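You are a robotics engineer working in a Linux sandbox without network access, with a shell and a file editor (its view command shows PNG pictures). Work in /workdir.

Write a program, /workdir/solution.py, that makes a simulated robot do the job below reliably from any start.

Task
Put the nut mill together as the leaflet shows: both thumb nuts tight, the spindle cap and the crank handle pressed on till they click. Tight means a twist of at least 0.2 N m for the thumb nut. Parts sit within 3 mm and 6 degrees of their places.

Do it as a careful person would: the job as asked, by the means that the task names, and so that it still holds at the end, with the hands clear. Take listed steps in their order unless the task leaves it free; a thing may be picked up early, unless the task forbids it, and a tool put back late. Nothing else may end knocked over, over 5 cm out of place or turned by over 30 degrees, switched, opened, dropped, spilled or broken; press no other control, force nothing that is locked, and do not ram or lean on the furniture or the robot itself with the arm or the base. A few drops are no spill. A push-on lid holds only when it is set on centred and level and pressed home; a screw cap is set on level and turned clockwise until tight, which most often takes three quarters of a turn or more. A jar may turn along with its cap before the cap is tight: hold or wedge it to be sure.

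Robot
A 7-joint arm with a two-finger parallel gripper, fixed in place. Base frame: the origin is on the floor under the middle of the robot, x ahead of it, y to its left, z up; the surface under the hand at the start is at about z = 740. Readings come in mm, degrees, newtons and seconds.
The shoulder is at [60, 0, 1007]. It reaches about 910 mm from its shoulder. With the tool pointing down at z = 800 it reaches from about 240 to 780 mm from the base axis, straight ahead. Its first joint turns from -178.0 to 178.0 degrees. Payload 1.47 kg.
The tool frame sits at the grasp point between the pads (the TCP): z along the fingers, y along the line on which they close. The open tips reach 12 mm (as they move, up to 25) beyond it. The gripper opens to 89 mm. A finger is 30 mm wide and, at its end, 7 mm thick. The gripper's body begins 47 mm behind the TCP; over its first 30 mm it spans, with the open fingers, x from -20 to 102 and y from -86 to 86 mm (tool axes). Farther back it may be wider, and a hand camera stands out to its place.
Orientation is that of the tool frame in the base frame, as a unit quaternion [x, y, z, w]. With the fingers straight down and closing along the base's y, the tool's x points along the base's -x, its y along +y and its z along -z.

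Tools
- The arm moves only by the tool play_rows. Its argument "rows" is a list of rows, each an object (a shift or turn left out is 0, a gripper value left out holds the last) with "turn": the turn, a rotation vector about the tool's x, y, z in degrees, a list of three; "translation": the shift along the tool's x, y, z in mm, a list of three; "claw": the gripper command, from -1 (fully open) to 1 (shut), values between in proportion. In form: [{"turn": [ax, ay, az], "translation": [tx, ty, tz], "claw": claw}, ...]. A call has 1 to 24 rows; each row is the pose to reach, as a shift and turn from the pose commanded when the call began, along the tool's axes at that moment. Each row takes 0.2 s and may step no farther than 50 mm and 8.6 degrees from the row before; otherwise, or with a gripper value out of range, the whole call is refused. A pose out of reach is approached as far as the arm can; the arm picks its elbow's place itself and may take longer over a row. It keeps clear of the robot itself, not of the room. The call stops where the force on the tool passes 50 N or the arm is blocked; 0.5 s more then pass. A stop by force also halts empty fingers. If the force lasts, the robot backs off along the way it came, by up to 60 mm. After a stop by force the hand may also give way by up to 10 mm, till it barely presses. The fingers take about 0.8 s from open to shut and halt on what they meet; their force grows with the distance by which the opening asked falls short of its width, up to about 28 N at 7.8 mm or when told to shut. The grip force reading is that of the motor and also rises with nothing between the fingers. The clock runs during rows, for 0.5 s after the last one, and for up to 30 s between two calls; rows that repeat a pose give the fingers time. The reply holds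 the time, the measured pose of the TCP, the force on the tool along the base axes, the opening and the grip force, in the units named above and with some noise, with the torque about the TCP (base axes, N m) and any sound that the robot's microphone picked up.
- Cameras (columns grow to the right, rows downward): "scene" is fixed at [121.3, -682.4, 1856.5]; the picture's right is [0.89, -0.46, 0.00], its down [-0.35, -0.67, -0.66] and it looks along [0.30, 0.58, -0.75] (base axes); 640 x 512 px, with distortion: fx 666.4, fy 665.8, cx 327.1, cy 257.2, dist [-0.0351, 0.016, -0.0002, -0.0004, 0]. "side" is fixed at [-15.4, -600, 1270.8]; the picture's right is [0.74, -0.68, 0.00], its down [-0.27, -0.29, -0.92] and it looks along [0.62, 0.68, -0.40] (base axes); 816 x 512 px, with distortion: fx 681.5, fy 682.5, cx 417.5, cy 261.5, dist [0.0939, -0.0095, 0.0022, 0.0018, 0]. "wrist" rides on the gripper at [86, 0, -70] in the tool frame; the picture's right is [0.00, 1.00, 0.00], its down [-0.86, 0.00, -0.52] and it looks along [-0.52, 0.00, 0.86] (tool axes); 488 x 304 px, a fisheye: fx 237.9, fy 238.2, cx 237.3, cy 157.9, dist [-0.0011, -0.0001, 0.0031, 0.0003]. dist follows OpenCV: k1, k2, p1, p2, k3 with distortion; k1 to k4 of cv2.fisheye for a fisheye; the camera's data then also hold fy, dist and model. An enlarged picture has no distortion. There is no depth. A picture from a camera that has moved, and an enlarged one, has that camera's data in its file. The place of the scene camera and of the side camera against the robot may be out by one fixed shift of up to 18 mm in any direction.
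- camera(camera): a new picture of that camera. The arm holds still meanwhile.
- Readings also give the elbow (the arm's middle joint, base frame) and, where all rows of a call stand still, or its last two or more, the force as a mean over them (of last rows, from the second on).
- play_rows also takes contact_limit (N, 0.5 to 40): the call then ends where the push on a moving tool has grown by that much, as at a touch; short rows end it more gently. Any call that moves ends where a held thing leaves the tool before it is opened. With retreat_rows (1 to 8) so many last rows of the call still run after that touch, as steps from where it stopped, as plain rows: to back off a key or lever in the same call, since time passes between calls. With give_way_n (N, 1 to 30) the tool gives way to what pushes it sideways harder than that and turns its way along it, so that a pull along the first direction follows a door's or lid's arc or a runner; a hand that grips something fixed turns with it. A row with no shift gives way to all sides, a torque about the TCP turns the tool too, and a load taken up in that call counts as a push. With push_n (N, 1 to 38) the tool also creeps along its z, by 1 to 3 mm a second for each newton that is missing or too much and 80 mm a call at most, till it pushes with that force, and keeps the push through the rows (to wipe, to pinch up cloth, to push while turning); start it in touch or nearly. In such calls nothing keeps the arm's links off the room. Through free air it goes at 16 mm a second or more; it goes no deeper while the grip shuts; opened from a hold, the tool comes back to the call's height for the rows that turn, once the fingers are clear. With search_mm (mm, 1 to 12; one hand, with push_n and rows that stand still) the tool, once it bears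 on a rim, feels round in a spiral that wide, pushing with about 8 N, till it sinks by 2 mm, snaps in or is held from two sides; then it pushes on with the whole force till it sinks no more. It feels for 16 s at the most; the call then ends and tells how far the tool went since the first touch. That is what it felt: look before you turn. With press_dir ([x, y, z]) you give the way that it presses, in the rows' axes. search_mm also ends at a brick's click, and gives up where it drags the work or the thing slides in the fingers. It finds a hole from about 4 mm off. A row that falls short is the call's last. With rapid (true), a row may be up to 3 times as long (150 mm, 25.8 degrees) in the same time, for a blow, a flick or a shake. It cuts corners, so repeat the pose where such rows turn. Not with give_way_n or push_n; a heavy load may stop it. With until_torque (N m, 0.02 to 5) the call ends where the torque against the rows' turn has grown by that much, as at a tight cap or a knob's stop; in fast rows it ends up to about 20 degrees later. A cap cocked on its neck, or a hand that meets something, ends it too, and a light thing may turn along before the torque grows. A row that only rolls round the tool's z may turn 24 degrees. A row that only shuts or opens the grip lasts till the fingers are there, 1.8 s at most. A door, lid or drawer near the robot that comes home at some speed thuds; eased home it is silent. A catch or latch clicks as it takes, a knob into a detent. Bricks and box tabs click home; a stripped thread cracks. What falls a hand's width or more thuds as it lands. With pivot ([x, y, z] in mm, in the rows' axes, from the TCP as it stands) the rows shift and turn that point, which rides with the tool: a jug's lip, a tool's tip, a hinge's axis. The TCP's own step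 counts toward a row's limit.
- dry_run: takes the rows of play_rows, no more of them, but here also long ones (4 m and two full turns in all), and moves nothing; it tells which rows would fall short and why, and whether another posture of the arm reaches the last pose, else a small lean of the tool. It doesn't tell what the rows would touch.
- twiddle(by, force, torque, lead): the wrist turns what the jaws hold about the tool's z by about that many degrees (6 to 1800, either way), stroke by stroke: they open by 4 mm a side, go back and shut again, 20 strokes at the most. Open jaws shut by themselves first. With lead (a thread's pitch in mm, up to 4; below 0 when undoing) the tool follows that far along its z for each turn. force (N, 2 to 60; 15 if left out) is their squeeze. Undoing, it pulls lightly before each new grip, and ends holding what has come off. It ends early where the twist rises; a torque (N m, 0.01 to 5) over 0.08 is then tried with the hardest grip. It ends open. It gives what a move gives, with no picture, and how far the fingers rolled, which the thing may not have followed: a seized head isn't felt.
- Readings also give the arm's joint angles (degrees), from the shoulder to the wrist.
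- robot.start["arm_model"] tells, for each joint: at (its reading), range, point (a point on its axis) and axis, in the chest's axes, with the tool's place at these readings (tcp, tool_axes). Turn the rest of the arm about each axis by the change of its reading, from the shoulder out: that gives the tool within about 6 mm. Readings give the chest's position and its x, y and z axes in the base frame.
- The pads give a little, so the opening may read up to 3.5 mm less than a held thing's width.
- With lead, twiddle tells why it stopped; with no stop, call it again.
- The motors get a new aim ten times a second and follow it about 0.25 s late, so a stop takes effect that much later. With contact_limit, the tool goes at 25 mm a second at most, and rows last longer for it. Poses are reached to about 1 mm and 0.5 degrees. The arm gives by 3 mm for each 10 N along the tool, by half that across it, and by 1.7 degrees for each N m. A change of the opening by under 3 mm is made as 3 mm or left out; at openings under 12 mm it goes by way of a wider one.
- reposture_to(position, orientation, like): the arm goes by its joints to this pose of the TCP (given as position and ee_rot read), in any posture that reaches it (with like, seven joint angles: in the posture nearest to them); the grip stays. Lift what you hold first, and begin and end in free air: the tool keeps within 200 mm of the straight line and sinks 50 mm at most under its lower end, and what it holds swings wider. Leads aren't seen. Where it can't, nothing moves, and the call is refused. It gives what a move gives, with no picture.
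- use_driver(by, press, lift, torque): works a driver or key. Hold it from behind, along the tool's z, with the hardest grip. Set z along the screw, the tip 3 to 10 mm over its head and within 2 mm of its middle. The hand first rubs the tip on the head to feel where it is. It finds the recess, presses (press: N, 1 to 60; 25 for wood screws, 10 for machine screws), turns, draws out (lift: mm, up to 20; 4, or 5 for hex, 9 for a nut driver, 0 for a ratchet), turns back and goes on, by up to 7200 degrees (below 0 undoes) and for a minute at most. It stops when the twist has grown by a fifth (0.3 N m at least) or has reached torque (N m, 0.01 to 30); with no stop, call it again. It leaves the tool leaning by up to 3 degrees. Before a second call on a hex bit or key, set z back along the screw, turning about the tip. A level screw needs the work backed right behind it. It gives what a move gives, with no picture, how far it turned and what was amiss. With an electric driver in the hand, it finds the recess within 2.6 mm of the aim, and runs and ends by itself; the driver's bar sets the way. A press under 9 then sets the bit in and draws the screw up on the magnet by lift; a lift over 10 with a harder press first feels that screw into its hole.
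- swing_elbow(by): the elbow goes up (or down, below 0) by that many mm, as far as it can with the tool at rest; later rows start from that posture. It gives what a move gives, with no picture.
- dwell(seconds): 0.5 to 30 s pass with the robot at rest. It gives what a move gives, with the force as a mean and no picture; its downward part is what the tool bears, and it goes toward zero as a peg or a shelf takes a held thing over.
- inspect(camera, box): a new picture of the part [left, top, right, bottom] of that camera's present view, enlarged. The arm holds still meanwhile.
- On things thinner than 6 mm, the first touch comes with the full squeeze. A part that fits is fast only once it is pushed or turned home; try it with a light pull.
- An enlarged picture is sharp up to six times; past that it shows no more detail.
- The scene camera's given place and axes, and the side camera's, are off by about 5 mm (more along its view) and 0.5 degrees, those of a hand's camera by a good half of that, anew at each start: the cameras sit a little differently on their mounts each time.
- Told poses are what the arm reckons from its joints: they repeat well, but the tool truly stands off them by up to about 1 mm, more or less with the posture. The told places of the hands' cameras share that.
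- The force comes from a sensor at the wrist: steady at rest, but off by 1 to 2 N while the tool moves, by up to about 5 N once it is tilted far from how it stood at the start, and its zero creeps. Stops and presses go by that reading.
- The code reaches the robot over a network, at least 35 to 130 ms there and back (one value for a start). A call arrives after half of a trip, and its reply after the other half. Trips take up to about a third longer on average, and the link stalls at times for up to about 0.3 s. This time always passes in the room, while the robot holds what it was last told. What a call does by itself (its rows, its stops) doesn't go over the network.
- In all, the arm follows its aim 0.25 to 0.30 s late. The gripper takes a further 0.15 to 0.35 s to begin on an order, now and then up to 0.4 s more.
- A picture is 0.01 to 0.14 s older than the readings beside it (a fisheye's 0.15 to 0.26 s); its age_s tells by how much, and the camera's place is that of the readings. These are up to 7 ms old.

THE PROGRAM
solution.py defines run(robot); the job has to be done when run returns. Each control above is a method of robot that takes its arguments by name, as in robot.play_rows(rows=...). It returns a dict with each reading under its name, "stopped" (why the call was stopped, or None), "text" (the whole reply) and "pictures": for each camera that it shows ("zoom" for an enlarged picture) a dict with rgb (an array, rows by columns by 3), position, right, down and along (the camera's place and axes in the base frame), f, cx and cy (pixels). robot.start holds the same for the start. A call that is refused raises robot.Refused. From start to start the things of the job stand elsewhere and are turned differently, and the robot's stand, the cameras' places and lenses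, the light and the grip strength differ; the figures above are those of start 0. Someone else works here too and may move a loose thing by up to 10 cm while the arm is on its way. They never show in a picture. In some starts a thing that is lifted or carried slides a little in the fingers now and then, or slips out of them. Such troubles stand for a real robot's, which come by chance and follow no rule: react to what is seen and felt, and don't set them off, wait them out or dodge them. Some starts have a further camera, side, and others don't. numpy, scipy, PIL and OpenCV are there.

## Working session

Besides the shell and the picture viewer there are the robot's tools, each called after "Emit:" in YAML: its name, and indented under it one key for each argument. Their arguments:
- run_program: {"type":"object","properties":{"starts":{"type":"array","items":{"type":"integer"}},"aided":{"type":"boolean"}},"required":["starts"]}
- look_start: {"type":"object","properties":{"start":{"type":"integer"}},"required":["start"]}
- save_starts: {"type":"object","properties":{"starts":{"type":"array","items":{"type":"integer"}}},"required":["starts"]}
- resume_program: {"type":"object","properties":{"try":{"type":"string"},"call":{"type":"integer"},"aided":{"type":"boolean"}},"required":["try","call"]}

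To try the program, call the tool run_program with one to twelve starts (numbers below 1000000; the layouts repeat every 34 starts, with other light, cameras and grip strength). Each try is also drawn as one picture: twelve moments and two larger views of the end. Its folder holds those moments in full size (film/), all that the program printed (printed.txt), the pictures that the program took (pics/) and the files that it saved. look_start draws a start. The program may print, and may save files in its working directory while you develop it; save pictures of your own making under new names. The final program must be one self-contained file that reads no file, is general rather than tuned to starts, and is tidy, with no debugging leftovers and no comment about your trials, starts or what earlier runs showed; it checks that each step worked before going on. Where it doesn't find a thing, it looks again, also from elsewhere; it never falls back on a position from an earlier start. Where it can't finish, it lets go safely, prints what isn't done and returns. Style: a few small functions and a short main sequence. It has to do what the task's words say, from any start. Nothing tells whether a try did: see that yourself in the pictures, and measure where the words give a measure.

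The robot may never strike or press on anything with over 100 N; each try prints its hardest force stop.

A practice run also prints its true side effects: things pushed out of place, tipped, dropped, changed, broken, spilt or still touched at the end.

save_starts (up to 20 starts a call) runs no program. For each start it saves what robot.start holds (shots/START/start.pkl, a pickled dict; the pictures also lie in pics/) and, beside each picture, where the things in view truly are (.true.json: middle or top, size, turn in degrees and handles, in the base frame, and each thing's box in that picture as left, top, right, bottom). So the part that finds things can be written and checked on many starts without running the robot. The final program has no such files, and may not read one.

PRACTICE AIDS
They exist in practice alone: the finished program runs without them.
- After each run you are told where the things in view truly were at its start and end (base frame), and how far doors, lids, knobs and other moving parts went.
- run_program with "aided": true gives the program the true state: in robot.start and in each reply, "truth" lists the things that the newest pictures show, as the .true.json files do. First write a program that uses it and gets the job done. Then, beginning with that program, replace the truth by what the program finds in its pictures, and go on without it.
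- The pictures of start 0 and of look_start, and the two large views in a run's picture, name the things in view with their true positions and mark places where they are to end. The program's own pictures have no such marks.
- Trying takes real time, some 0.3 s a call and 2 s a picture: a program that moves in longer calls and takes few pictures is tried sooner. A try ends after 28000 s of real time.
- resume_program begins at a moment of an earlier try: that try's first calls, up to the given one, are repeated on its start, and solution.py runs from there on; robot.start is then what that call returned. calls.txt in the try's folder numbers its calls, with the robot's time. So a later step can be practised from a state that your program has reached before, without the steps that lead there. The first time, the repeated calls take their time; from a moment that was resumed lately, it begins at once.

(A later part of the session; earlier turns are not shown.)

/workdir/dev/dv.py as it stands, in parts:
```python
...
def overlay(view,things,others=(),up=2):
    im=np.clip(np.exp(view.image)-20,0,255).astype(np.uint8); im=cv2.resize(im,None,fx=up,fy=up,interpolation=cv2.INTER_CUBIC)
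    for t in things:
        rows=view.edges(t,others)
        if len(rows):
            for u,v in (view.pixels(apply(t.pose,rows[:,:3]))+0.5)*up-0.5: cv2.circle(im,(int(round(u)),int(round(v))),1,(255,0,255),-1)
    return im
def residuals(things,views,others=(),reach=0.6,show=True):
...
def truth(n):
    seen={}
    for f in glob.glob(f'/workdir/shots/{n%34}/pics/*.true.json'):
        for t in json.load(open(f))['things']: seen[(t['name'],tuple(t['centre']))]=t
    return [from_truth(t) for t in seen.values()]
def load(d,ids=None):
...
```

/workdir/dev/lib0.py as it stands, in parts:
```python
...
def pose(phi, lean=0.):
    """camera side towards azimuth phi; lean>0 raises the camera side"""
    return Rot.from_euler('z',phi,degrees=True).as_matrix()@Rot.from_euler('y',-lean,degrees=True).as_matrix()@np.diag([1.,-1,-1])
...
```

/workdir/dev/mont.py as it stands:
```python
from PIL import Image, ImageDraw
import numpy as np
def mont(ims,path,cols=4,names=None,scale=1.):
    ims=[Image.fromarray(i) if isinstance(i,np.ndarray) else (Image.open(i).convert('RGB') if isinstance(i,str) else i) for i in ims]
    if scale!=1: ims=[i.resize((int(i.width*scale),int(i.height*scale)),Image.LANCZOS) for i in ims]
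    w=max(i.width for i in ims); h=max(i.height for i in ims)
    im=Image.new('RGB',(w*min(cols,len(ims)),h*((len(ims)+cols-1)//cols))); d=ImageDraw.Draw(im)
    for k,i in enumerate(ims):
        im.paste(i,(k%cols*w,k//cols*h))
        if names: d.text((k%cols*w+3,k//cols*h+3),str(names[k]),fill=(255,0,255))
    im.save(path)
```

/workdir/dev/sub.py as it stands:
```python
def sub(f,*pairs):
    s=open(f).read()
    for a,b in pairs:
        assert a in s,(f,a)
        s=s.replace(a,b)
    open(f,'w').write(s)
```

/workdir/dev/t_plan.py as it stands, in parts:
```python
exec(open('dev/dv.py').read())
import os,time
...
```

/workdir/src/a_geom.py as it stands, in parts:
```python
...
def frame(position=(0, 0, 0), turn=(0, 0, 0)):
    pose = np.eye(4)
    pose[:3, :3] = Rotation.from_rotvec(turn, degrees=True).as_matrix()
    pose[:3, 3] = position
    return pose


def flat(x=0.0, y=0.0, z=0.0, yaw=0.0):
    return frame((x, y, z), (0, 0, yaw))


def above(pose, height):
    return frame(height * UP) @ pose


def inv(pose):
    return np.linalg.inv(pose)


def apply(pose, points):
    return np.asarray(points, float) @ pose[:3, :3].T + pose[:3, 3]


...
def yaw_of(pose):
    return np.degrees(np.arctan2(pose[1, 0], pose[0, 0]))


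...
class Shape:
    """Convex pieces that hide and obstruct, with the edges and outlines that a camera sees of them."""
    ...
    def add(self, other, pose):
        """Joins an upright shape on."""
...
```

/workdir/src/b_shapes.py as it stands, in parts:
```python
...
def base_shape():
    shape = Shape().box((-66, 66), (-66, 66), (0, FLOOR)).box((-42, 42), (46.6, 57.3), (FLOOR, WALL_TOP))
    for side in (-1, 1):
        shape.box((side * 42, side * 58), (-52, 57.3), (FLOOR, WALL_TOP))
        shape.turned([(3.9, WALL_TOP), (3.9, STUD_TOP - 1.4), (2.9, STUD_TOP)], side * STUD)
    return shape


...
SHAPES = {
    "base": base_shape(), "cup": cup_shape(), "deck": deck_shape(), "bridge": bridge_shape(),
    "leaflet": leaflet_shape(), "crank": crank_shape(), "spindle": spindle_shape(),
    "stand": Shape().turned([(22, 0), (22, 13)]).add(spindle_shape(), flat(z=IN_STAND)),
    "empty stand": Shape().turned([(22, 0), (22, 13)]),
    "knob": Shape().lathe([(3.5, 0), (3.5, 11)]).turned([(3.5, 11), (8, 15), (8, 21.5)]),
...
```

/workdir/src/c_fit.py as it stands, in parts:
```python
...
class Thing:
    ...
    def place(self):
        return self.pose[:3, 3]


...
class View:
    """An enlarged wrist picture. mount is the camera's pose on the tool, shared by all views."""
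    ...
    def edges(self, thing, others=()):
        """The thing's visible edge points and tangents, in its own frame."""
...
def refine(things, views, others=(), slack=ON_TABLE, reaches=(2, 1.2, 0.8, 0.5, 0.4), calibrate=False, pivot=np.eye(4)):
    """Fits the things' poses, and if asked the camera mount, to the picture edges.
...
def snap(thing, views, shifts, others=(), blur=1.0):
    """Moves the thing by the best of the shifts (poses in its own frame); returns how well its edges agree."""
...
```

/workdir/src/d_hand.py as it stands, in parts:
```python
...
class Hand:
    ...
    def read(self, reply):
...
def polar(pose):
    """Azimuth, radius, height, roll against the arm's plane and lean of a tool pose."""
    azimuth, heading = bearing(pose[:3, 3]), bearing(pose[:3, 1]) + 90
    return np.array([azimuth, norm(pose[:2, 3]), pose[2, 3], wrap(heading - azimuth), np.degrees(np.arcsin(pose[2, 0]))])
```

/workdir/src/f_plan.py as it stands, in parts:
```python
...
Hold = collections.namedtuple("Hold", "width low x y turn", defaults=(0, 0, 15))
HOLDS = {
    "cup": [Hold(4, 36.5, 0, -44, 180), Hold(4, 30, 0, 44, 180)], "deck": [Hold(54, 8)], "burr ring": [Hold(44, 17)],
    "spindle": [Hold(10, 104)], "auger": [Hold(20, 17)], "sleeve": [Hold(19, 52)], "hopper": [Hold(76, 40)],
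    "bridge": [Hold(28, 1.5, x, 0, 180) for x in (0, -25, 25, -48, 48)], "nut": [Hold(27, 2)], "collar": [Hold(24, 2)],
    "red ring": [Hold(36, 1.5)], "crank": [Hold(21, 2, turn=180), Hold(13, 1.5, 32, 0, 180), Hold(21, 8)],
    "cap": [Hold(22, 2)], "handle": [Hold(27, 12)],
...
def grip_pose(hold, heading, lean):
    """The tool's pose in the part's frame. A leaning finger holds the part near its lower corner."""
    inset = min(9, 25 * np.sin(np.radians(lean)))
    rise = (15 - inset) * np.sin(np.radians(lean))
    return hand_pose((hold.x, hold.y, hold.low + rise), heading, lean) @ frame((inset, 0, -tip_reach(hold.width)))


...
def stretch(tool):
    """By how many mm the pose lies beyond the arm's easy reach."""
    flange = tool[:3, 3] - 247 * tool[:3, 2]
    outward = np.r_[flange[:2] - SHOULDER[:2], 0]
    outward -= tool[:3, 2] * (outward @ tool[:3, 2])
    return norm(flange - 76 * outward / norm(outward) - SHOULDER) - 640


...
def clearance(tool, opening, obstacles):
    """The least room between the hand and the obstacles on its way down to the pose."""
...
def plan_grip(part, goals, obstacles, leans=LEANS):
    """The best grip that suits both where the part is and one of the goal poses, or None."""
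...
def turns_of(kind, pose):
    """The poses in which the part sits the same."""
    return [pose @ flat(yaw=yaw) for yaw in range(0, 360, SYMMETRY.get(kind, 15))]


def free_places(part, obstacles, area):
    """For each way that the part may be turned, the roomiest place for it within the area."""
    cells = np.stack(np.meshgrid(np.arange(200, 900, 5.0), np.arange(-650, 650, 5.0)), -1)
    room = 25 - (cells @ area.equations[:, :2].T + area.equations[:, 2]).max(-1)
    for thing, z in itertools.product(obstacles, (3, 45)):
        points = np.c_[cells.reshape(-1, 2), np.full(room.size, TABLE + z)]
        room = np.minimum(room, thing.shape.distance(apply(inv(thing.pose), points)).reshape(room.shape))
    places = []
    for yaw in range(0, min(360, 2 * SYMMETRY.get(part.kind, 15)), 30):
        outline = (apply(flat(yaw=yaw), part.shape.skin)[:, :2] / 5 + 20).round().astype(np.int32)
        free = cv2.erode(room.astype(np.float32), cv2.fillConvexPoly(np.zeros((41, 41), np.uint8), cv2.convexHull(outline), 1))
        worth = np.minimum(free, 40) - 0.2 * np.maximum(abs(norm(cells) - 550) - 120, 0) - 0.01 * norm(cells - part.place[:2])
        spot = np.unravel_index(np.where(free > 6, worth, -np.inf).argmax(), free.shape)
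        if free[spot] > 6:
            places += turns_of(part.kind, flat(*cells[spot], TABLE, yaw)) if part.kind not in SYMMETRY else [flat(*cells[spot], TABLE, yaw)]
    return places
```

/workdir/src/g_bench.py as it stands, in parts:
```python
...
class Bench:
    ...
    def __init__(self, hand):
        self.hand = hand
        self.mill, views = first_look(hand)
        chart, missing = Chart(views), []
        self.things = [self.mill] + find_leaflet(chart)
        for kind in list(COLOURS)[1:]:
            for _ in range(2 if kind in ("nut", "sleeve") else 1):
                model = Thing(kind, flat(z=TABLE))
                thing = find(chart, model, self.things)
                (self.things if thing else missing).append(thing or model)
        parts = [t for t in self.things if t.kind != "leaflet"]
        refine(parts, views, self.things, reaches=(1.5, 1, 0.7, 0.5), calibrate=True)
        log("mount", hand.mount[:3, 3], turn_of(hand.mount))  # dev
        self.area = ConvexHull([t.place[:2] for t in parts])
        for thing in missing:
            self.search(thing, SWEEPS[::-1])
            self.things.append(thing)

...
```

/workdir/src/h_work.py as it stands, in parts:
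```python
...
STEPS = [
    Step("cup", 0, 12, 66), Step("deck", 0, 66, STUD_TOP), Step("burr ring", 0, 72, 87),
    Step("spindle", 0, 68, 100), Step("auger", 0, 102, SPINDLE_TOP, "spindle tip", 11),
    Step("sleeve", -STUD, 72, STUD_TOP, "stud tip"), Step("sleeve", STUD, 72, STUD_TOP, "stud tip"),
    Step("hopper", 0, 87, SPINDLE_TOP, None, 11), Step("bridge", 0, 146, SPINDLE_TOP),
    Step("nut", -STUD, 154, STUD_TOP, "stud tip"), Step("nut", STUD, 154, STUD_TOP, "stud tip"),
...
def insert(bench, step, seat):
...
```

```bash
cd /workdir; python3 - <<'E'
import sys; sys.path.insert(0,'dev')
from mont import *
import glob
fs=sorted(glob.glob('runs/014_start4/o*auger*'))[1:]+sorted(glob.glob('runs/014_start4/o212*'))+sorted(glob.glob('runs/014_start4/o*crank*'))[-3:]
print(fs)
mont(fs,'pics/m1.png',5,scale=.8)
E
tail -12 runs/014_start4/log.txt | cut -c1-150; tail -12 runs/014_start0/log.txt | cut -c1-150
```

```text
['runs/014_start4/o200_auger.png', 'runs/014_start4/o204_auger.png', 'runs/014_start4/o208_auger.png', 'runs/014_start4/o213_auger.png', 'runs/014_start4/o221_auger.png', 'runs/014_start4/o224_auger.png', 'runs/014_start4/o212_spindle_tip.png', 'runs/014_start4/o466_crank.png', 'runs/014_start4/o470_crank.png', 'runs/014_start4/o474_crank.png']
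[462] SEAT red ring True [ 0.89 -0.53 -0.33] TRUE [ -1.   0. 166.] tilt 0 yaw 120.0
[462] === step 13 t 963.30
[462] plan crank 9.06 [-16.99 608.82 767.49  16.84  -0.  ] [  6.54 534.07 944.49 -96.36   0.  ]
[464]    see crank 0.55 0.62 d [-2.84  0.04 -0.01] turn [-0.    0.   -0.85] err [-1.8 -0.5  0. ] t0
[466]    see crank 0.56 0.81 d [ 2.35 -0.88  0.01] turn [ 0.   -0.   -0.31] err [0.5 0.3 0. ] t0
[469]       feel False left [-0.38  0.09 -0.09] f [-0.12  0.48  0.41] 34.80
[470]    see crank 0.58 0.82 d [ 0.05  0.38 -0.  ] turn [-0.   -0.    0.05] err [ 0.6 -0.  -0. ] t0
[471]    grasped 20.80 [-0.14  0.49  0.43]
[474]    see crank 0.61 0.82 d [0.5  0.27 0.65] turn [ 0.19 -3.59 -0.09] err [-0.8  0.3 -0.4] t0
[475]    see base 0.71 0.88 d [-0.02  1.05 -0.  ] turn [-0.   -0.   -0.19] err [-0.5  0.8  0. ] t0
[477]    see base 0.70 0.87 d [ 0.3  -0.02 -0.02] turn [-0.    0.   -0.09] err [-0.4  0.5  0. ] t0
[478]    see spindle tip 0.00 0.00 d [0. 0. 0.] turn [0. 0. 0.] 
[410]    see collar 0.75 0.96 d [-0.26 -0.07 -0.  ] turn [-0.  0.  0.] err [ 1.2  0.5 -0. ] t0
[411]    grasped 24.10 [ 0.16 -0.44  0.4 ]
[414]    see collar 0.62 0.95 d [ 0.01  0.07 -0.04] turn [ 0.06 -0.07 -0.  ] err [0.7 0.5 0.6] t0
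[415]    see base 0.72 0.88 d [ 0.01 -0.02  0.  ] turn [ 0.   -0.   -0.19] err [1.  1.2 0. ] t0
[417]    see base 0.71 0.86 d [0.07 0.08 0.  ] turn [ 0.   -0.    0.06] err [1.1 1.3 0. ] t0
[418]    see spindle tip 0.51 0.89 d [0.65 0.06 0.  ] turn [-0.  0. -0.] 
[419]    see collar 0.62 0.96 d [ 0.01  0.01 -0.  ] turn [ 0.02 -0.05 -0.  ] err [0.7 0.5 0.2] t0
[422]       feel False left [-0.02  0.4   0.04] f [ 0.37 -0.29  0.4 ] 24.10
[424]       feel False left [-0.02  0.7   0.04] f [ 0.27 -0.58  0.55] 24.10
[426]       feel False left [0.18 0.6  1.14] f [ 0.65 -0.38  2.48] 24.10
[426]    lowered to -0.36
[427]    see collar 0.00 0.00 d [ 1.09  0.01 12.92] turn [ 6.93 -4.    0.  ] err [  0.4   1.7 -13.3] t0
```

View /workdir/pics/m1.png

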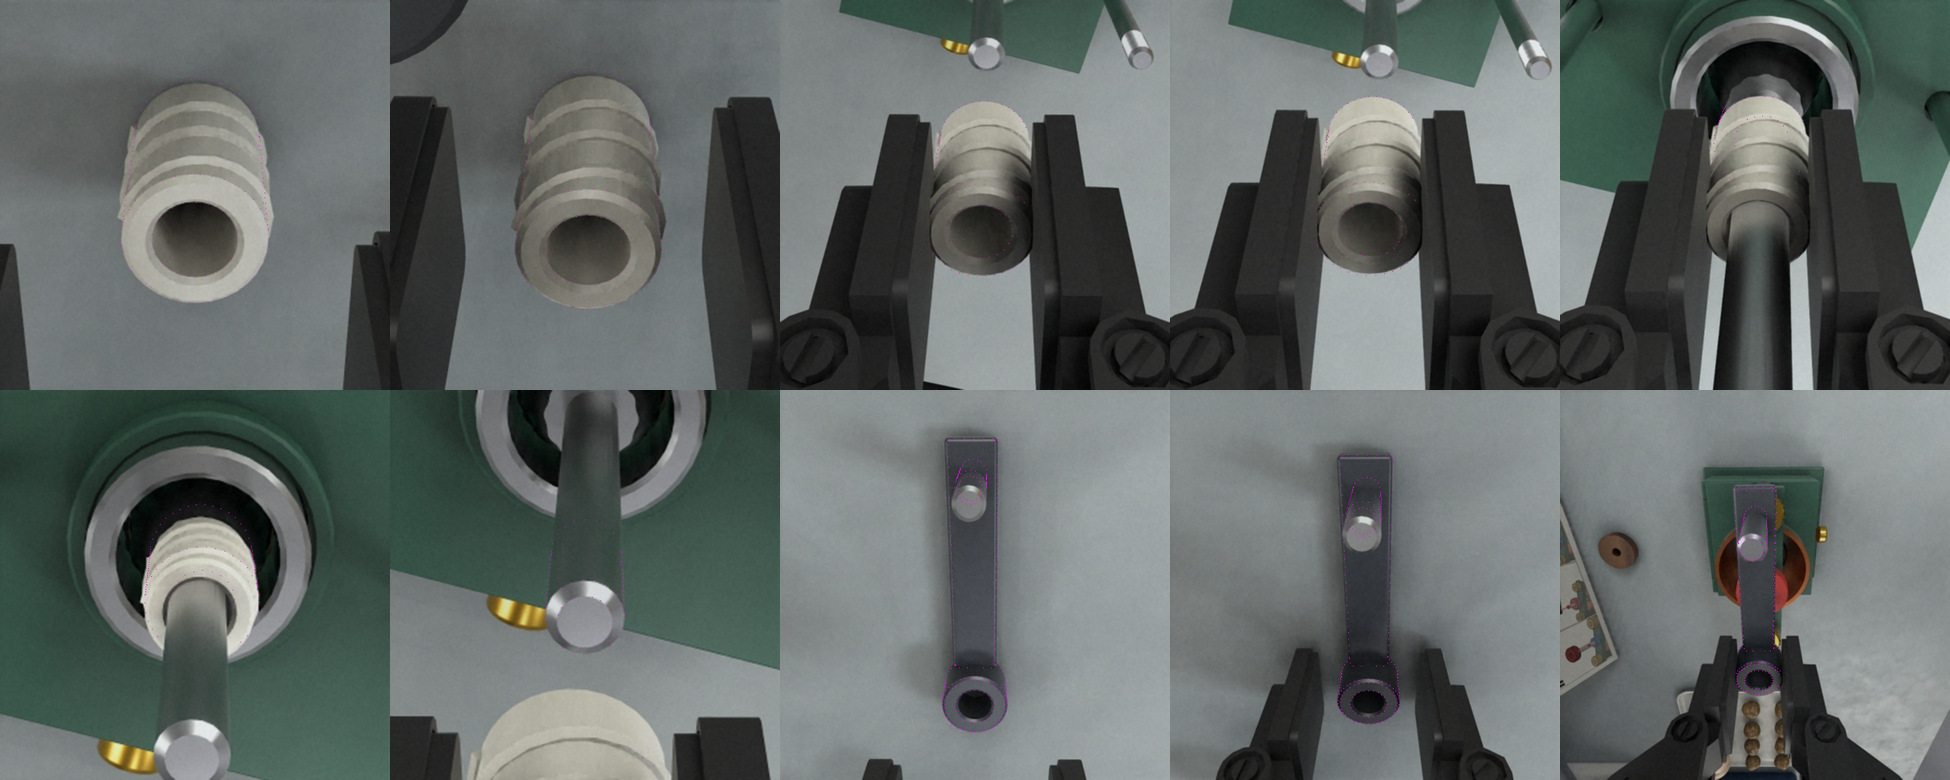

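```bash
cd /workdir; cat >> dev/dv.py <<'E'
def load3(d):
    S,M=pickle.load(open(d+'/meas.pkl','rb')); Z=sorted(glob.glob(d+'/pics/*zoom.png')); Z=Z[len(Z)-len(S):]
    def view(k,mount=None):
        p=json.load(open(Z[k][:-3]+'json')); p['rgb']=np.array(Image.open(Z[k]).convert('RGB'))
        return View(p,S[k][0],(M[-1]['mount'] if mount is None else mount).copy(),S[k][1])
    return view,M
def mill_at(step,pose):
    sh=base_shape()
    for s in STEPS[:step]: sh.add(SHAPES[s.kind],flat(s.x,0,s.z))
    return Thing('base',pose,sh)
def others_of(m): return [mill_at(m['step'],p) if k=='base' else Thing(k,p) for k,p in m['others']]
def log(*a): pass
E
cat > /tmp/t.py <<'E'
exec(open('dev/dv.py').read())
view,M=load3('runs/014_start0')
ims=[]
for m in M[-3:]:
    v=view(m['shot']); t=Thing(m['kind'],m['before']); ims.append(overlay(v,[t],others_of(m),1)); print(m['kind'],m['call'],snap(t,[v],np.eye(4)[None],others_of(m),.7))
v=view(M[-1]['shot']+1); t=Thing('collar',M[-1]['after']); t.pose=v.tool@inv(view(M[-1]['shot']).tool)@t.pose;ims.append(overlay(v,[t],others_of(m),1)); print(snap(t,[v],np.eye(4)[None],others_of(m),.7),len(v.edges(t,others_of(m))))
mont(ims,'pics/m1.png',4)
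view,M=load3('runs/014_start4')
for kind in ('crank','auger'):
    ms=[m for m in M if m['kind']==kind and not m['load']][:3]
    t=Thing(kind,ms[-1]['after']); V=[view(m['shot']) for m in ms]; refine([t],V); residuals([t],V,reach=1.0)
E
python3 /tmp/t.py
```

```text
base 417 0.33729866390503643
spindle tip 418 0.4955764936332774
collar 419 0.6204968308112575
0.5341769594185224 69
('crank', ('circle', 6.2, 15, 0.0, 0.0)) n 72 w 0.97 dr -0.15 dz 0.00 mad 0.17
('crank', ('circle', 10.5, 0.5, 0.0, 0.0)) n 44 w 0.95 dr -0.14 dz -0.81 mad 0.24
('crank', ('circle', 10.5, 14.2, 0.0, 0.0)) n 126 w 0.98 dr 0.07 dz -0.15 mad 0.16
('crank', ('circle', 9.7, 15, 0.0, 0.0)) n 114 w 0.96 dr 0.18 dz 0.02 mad 0.16
('crank', ('line', (10.0, -6.5, 0.0), (76.0, -6.5, 0.0))) n 78 w 0.98 dr 0.01 dz 0.26 mad 0.11
('crank', ('line', (10.0, -6.5, 7.0), (10.0, 6.5, 7.0))) n 12 w 0.88 dr -0.01 dz -0.57 mad 0.16
('crank', ('line', (10.0, -6.5, 7.0), (76.0, -6.5, 7.0))) n 78 w 0.98 dr -0.00 dz 0.63 mad 0.22
('crank', ('line', (10.0, 6.5, 0.0), (76.0, 6.5, 0.0))) n 26 w 0.93 dr 0.46 dz 0.00 mad 0.13
('crank', ('line', (10.0, 6.5, 7.0), (76.0, 6.5, 7.0))) n 78 w 0.97 dr 0.34 dz -0.81 mad 0.15
('crank', ('line', (76.0, -6.5, 0.0), (76.0, 6.5, 0.0))) n 15 w 0.98 dr 0.01 dz 0.37 mad 0.18
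('crank', ('line', (76.0, -6.5, 7.0), (76.0, 6.5, 7.0))) n 15 w 0.99 dr -0.10 dz 0.02 mad 0.05
('crank', ('circle', 3.6, 7, 68.0, 0.0)) n 35 w 0.51 dr 0.07 dz 0.12 mad 0.24
('crank', ('circle', 3.6, 32, 68.0, 0.0)) n 60 w 0.65 dr -0.12 dz 0.31 mad 0.35
('crank', ('circle', 2.6, 33, 68.0, 0.0)) n 60 w 0.56 dr 0.01 dz 0.18 mad 0.37
('crank', ('cone', 0.0, 0.0, 10.5, 0.5, 10.5, 14.2)) n 54 w 0.98 dr -0.12 dz -0.00 mad 0.28
('crank', ('cone', 68.0, 0.0, 3.6, 7, 3.6, 32)) n 96 w 0.76 dr -0.27 dz -0.00 mad 0.45
('auger', ('circle', 5.5, 32, 0.0, 0.0)) n 66 w 0.99 dr -0.00 dz -0.10 mad 0.04
('auger', ('circle', 9.5, 0, 0.0, 0.0)) n 63 w 0.94 dr -0.16 dz 1.34 mad 0.07
('auger', ('circle', 9.5, 32, 0.0, 0.0)) n 114 w 0.94 dr -0.04 dz -0.12 mad 0.05
('auger', ('cone', 0.0, 0.0, 9.5, 0, 9.5, 32)) n 126 w 0.92 dr 0.20 dz 0.00 mad 0.34
```

View /workdir/pics/m1.png

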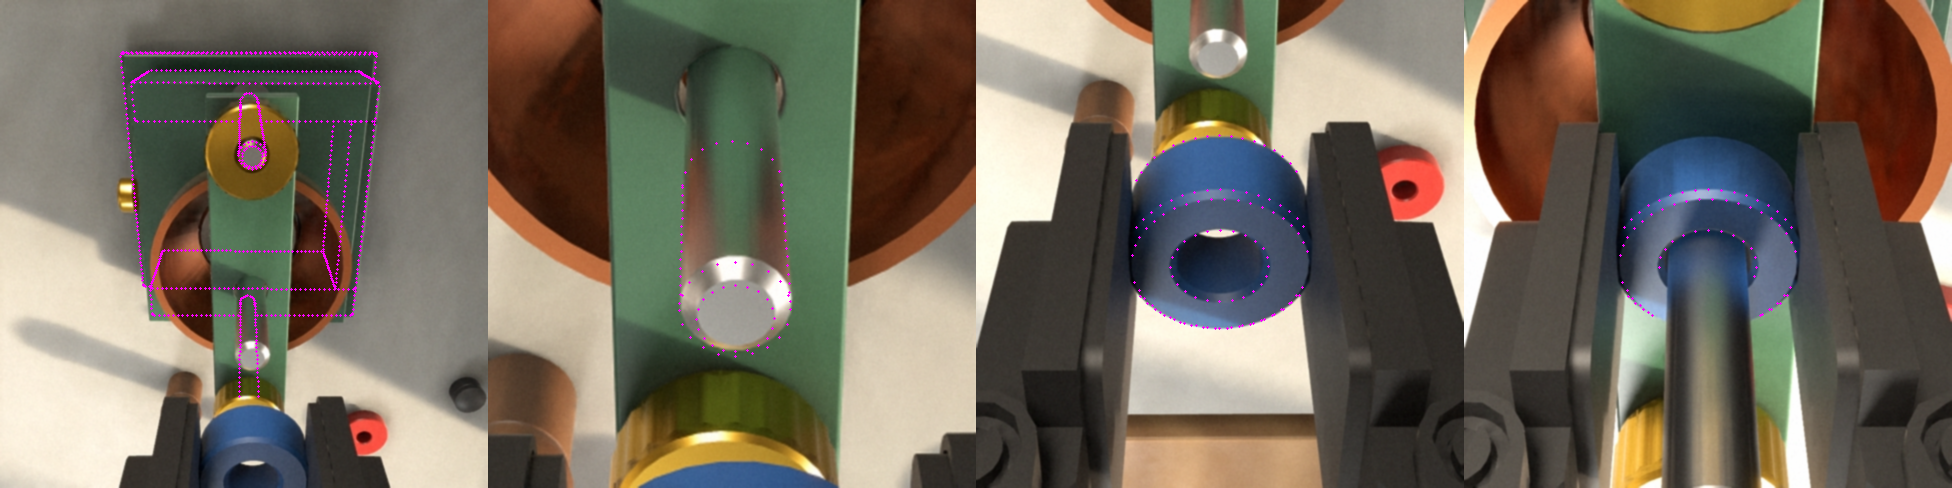

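```bash
cd /workdir; cat >> dev/dv.py <<'E'
def state(f):
    _,k,d,ts,pts,rest=pickle.load(open(f,'rb')); T=[]
    for kind,p,sd in ts:
        t=Thing(kind,p)
        if sd: t.shape=Shape(); t.shape.__dict__.update(sd)
        T.append(t)
    return T,ConvexHull(pts),d
E
cat > /tmp/t.py <<'E'
exec(open('dev/dv.py').read())
T,area,d=state('runs/014_start9/state01.pkl')
for t in T: print(t.kind,t.place,round(yaw_of(t.pose)))
part=[t for t in T if t.kind=='deck'][0]; O=[t for t in T if t is not part]
seats=turns_of('deck',T[0].pose@flat(z=66))
P=free_places(part,O,area); print([(p[:2,3],round(yaw_of(p)),bool(plan_grip(Thing('deck',p),seats,O,(0,)))) for p in P])
for lean in (0,8,15,22,30,40):
    print(lean,[(h,round(stretch(part.pose@grip_pose(HOLDS['deck'][0],h,lean))),round(clearance(part.pose@grip_pose(HOLDS['deck'][0],h,lean),68,O))) for h in range(60,200,15)])
E
python3 /tmp/t.py
```

```text
base [577.45 153.5  740.  ] -89
leaflet [819.22 157.04 740.  ] -92
deck [722.65 356.77 740.  ] 87
hopper [577.81 -31.85 740.  ] 0
bridge [724.78  99.35 740.  ] 96
red ring [ 673.57 -129.76  740.  ] 0
nut [694.35 206.65 740.  ] 0
nut [477.06 297.03 740.  ] 0
collar [664.75  44.64 740.  ] 0
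burr ring [540.1  269.74 740.  ] 0
stand [763.44 222.27 740.  ] 0
sleeve [690.45 -49.81 740.  ] 0
sleeve [778.22 120.71 740.  ] 0
auger [458.8   57.33 740.  ] 0
crank [411.12 146.02 740.  ] -31
handle [622.13 283.01 740.  ] 0
cap [385.62  59.96 740.  ] 0
[]
0 [(60, 37, 20), (75, 37, 19), (90, 37, 30), (105, 37, 30), (120, 37, 30), (135, 37, 30), (150, 37, 30), (165, 37, 30), (180, 37, 30), (195, 37, 18)]
8 [(60, 54, 7), (75, 61, 4), (90, 67, 4), (105, 70, 11), (120, 72, 16), (135, 71, 22), (150, 67, 23), (165, 62, 22), (180, 55, 17), (195, 47, 12)]
15 [(60, 70, -3), (75, 84, -4), (90, 94, -3), (105, 101, -3), (120, 103, 0), (135, 101, 5), (150, 95, 15), (165, 85, 12), (180, 72, 8), (195, 57, 8)]
22 [(60, 87, -4), (75, 107, -4), (90, 122, 1), (105, 132, 2), (120, 135, -1), (135, 133, -3), (150, 124, 0), (165, 110, 13), (180, 91, 7), (195, 68, 1)]
30 [(60, 109, -2), (75, 135, 6), (90, 156, 3), (105, 169, 7), (120, 174, 9), (135, 170, 2), (150, 159, -3), (165, 139, -4), (180, 114, 13), (195, 83, -1)]
40 [(60, 136, 1), (75, 171, -1), (90, 197, 12), (105, 214, 7), (120, 221, 10), (135, 216, 11), (150, 201, 10), (165, 176, -3), (180, 142, -3), (195, 103, 11)]
```

View /workdir/shots/9/pics/000_scene.png

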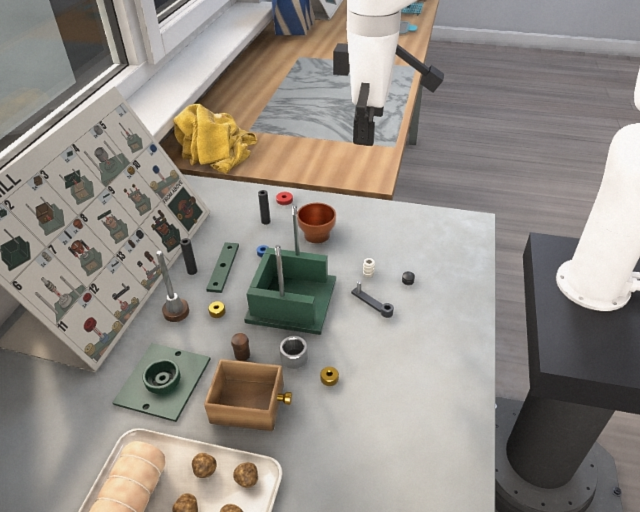

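```bash
cd /workdir; python3 - <<'E'
exec(open('dev/sub.py').read())
sub('src/f_plan.py',('room = 25 - (cells','room = 18 - (cells'))
sub('src/g_bench.py',('ConvexHull([t.place[:2] for t in parts])','ConvexHull(np.concatenate([apply(t.pose, t.shape.skin)[:, :2] for t in parts]))'))
E
cat > dev/t_plan.py <<'E'
exec(open('dev/dv.py').read())
import os,time
def layout(n):
    if os.path.exists(f'dev/layout{n}.pkl'): T=[Thing(k,p) for k,p in pickle.load(open(f'dev/layout{n}.pkl','rb'))]
    else:
        T=truth(n); sp=[t for t in T if t.kind=='spindle'][0]; T.append(Thing('leaflet',flat(max(t.place[0] for t in T if abs(t.place[1]-sp.place[1]+60)<210)+45,sp.place[1]-60,740,-90)))
    area=ConvexHull(np.concatenate([apply(t.pose, t.shape.skin)[:, :2] for t in T if t.kind!='leaflet']))
    for t in T:
        if t.kind=='stand': t.kind='spindle'; t.shape=SHAPES['spindle']; t.pose=above(t.pose,7)
    b=[t for t in T if t.kind=='base'][0]; b.shape=base_shape()
    return T,b,area
if __name__=='__main__':
  for n in map(int,sys.argv[1:]) if sys.argv[1:] else range(17):
    T,b,area=layout(n); out=[]; t0=time.time()
    for s in STEPS:
        kind=s.kind; at=(s.x,0,s.z)
        ts=[t for t in T if t.kind==kind]
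        if not ts: continue
        t=ts[0]; T.remove(t); seats=turns_of(kind,above(b.pose@frame(at),s.short)); L=[(0,)] if kind=='nut' else []
        g=plan_grip(t,seats,T,*L)
        if g is None:
            P=free_places(t,T,area); Q=[p for p in P if plan_grip(Thing(kind,p),seats,T,(0,))]; g=plan_grip(t,Q,T)
            out.append('%s REGRIP %d/%d'%(kind,len(Q),len(P))+(' %.0f L%.0f %s'%(g.cost,polar(g.tool)[4],g.goal[:2,3]) if g else ' NONE'))
        elif g.cost>12 or polar(g.tool)[4]>16: out.append('%s %.0f L%.0f'%(kind,g.cost,polar(g.tool)[4]))
        b.shape.add(t.shape,frame(at))
    print(n,'%.0fs'%(time.time()-t0),'; '.join(out))
E
python3 dev/t_plan.py 0 1 2 3 4 5 6 7 8 > /tmp/a & python3 dev/t_plan.py 9 10 11 12 13 14 15 16 > /tmp/b; wait; cat /tmp/a /tmp/b
```

```text
0 8s 
1 12s deck REGRIP 12/12 6 L15 [640. 195.]
2 8s bridge 28 L30
3 9s 
4 7s 
5 8s 
6 9s 
7 7s 
8 11s deck REGRIP 12/12 8 L22 [ 470. -325.]
9 11s deck REGRIP 2/12 6 L15 [585. 355.]
10 7s 
11 12s deck REGRIP 12/12 5 L15 [580. 335.]
12 12s deck REGRIP 12/12 5 L15 [610. 295.]; red ring 8 L22
13 7s 
14 17s deck REGRIP 12/12 6 L15 [710. 225.]; burr ring REGRIP 24/24 7 L22 [615. 260.]; spindle 7 L22
15 9s bridge 30 L30
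16 7s bridge 26 L30
```

```bash
cd /workdir; cat > /tmp/t.py <<'E'
__name__='x'
exec(open('dev/t_plan.py').read())
for n in (2,15,16,4):
    T,b,area=layout(n)
    for s in STEPS[:8]:
        t=[t for t in T if t.kind==s.kind][0]; T.remove(t); b.shape.add(t.shape,flat(s.x,0,s.z))
    t=[t for t in T if t.kind=='bridge'][0]; T.remove(t); print(n,t.place,yaw_of(t.pose),b.place,yaw_of(b.pose))
    for hold in HOLDS['bridge']:
        for hd in (0,180):
            tool=t.pose@grip_pose(hold,hd,0)
            c=sorted((round(clearance(tool,42,[o])),o.kind) for o in T)[:2]
            print('  ',hold.x,hd,c,round(stretch(tool)),round(polar(tool)[3]),'goal',[round(clearance(g@grip_pose(hold,hd,0),42,T)) for g in turns_of('bridge',b.pose@flat(z=146))])
E
python3 /tmp/t.py | cut -c1-120
```

```text
2 [700.1  125.01 740.  ] 94.0 [596.04 113.36 740.  ] -1.711999985586216
   0 0 [(-9, 'base'), (22, 'handle')] -64 84 goal [10, 10]
   0 180 [(-9, 'base'), (22, 'handle')] -64 -96 goal [10, 10]
   -25 0 [(-7, 'base'), (30, 'cap')] -66 86 goal [10, 10]
   -25 180 [(-7, 'base'), (30, 'cap')] -66 -94 goal [10, 10]
   25 0 [(-6, 'base'), (15, 'handle')] -60 82 goal [10, 10]
   25 180 [(-6, 'base'), (15, 'handle')] -60 -98 goal [10, 10]
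   -48 0 [(-8, 'base'), (30, 'cap')] -68 88 goal [10, 10]
   -48 180 [(-8, 'base'), (30, 'cap')] -68 -92 goal [10, 10]
   48 0 [(-7, 'base'), (15, 'handle')] -56 80 goal [10, 10]
   48 180 [(-7, 'base'), (15, 'handle')] -56 -100 goal [10, 10]
15 [710.  70. 740.] -89.99999999999999 [610.  61. 740.] 1.0
   0 0 [(-10, 'base'), (30, 'cap')] -62 -96 goal [10, 10]
   0 180 [(-10, 'base'), (30, 'cap')] -62 84 goal [10, 10]
   -25 0 [(-8, 'base'), (30, 'cap')] -59 -98 goal [10, 10]
   -25 180 [(-8, 'base'), (30, 'cap')] -59 82 goal [10, 10]
   25 0 [(-10, 'base'), (30, 'cap')] -64 -94 goal [10, 10]
   25 180 [(-10, 'base'), (30, 'cap')] -64 86 goal [10, 10]
   -48 0 [(-7, 'base'), (30, 'cap')] -55 -99 goal [10, 10]
   -48 180 [(-7, 'base'), (30, 'cap')] -55 81 goal [10, 10]
   48 0 [(-3, 'base'), (30, 'cap')] -66 -92 goal [10, 10]
   48 180 [(-3, 'base'), (30, 'cap')] -66 88 goal [10, 10]
16 [634.  -1. 740.] -89.99999999999999 [527.  -4. 740.] -89.00000000000001
   0 0 [(-7, 'base'), (14, 'nut')] -142 -90 goal [10, 10]
   0 180 [(-7, 'base'), (14, 'nut')] -142 90 goal [10, 10]
   -25 0 [(-7, 'base'), (24, 'nut')] -141 -92 goal [10, 10]
   -25 180 [(-7, 'base'), (24, 'nut')] -141 88 goal [10, 10]
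   25 0 [(-8, 'base'), (14, 'nut')] -141 -88 goal [10, 10]
   25 180 [(-8, 'base'), (14, 'nut')] -141 92 goal [10, 10]
   -48 0 [(-7, 'base'), (30, 'cap')] -140 -94 goal [10, 10]
   -48 180 [(-7, 'base'), (30, 'cap')] -140 86 goal [10, 10]
   48 0 [(-7, 'base'), (14, 'nut')] -140 -86 goal [10, 10]
   48 180 [(-7, 'base'), (14, 'nut')] -140 94 goal [10, 10]
4 [651.97  73.   740.  ] 87.0 [530.32  60.37 740.  ] -89.9975464121092
   0 0 [(3, 'base'), (30, 'cap')] -120 81 goal [10, 10]
   0 180 [(3, 'base'), (30, 'cap')] -120 -99 goal [10, 10]
   -25 0 [(2, 'base'), (30, 'cap')] -123 83 goal [10, 10]
   -25 180 [(2, 'base'), (30, 'cap')] -123 -97 goal [10, 10]
   25 0 [(3, 'base'), (30, 'cap')] -115 78 goal [10, 10]
   25 180 [(3, 'base'), (30, 'cap')] -115 -102 goal [10, 10]
   -48 0 [(1, 'base'), (30, 'cap')] -126 85 goal [10, 10]
   -48 180 [(1, 'base'), (30, 'cap')] -126 -95 goal [10, 10]
   48 0 [(4, 'base'), (30, 'cap')] -109 77 goal [10, 10]
   48 180 [(4, 'base'), (30, 'cap')] -109 -103 goal [10, 10]
```

```bash
cd /workdir; cat > /tmp/t.py <<'E'
__name__='x'
exec(open('dev/t_plan.py').read())
for n in (2,15,16):
    T,b,area=layout(n)
    for s in STEPS[:8]:
        t=[t for t in T if t.kind==s.kind][0]; T.remove(t); b.shape.add(t.shape,flat(s.x,0,s.z))
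    t=[t for t in T if t.kind=='bridge'][0]; T.remove(t); print(n)
    for lean in (22,30,38,45):
        out=[]
        for x,hd in ((48,180),(56,180),(-48,0),(-56,0)):
            g=grip_pose(Hold(28,1.5,x,0,180),hd,lean); tool=t.pose@g
            c=sorted((round(clearance(tool,42,[o])),o.kind) for o in T)[0]
            out.append((x,c,round(stretch(tool)),round(clearance(b.pose@flat(z=146)@g,42,T))))
        print('  ',lean,out)
E
python3 /tmp/t.py | cut -c1-170
```

```text
2
   22 [(48, (1, 'base'), -31, 12), (56, (3, 'base'), -29, 10), (-48, (-6, 'base'), -66, 12), (-56, (-1, 'base'), -65, 12)]
   30 [(48, (3, 'base'), -18, 6), (56, (4, 'base'), -15, 5), (-48, (0, 'base'), -61, 12), (-56, (5, 'base'), -60, 12)]
   38 [(48, (2, 'base'), -4, 1), (56, (4, 'base'), -1, 0), (-48, (4, 'base'), -55, 12), (-56, (8, 'base'), -53, 12)]
   45 [(48, (-3, 'base'), 9, -7), (56, (-3, 'base'), 13, -7), (-48, (8, 'base'), -47, 12), (-56, (9, 'base'), -45, 12)]
15
   22 [(48, (-7, 'base'), -62, 11), (56, (-2, 'base'), -61, 10), (-48, (1, 'base'), -32, 12), (-56, (2, 'base'), -29, 12)]
   30 [(48, (-2, 'base'), -57, 9), (56, (2, 'base'), -55, 9), (-48, (2, 'base'), -20, 12), (-56, (3, 'base'), -17, 12)]
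   38 [(48, (1, 'base'), -50, 6), (56, (3, 'base'), -48, 6), (-48, (2, 'base'), -6, 12), (-56, (4, 'base'), -3, 12)]
   45 [(48, (2, 'base'), -42, -4), (56, (3, 'base'), -40, -4), (-48, (-1, 'base'), 7, 12), (-56, (-2, 'base'), 10, 12)]
16
   22 [(48, (-5, 'base'), -124, 12), (56, (1, 'base'), -122, 12), (-48, (-2, 'base'), -125, 12), (-56, (3, 'base'), -123, 12)]
   30 [(48, (0, 'base'), -114, 12), (56, (5, 'base'), -112, 12), (-48, (3, 'base'), -115, 12), (-56, (7, 'base'), -112, 12)]
   38 [(48, (5, 'base'), -102, 12), (56, (5, 'base'), -99, 12), (-48, (7, 'base'), -103, 12), (-56, (7, 'base'), -100, 12)]
   45 [(48, (5, 'base'), -91, 12), (56, (5, 'base'), -87, 12), (-48, (7, 'base'), -91, 12), (-56, (7, 'base'), -88, 12)]
```

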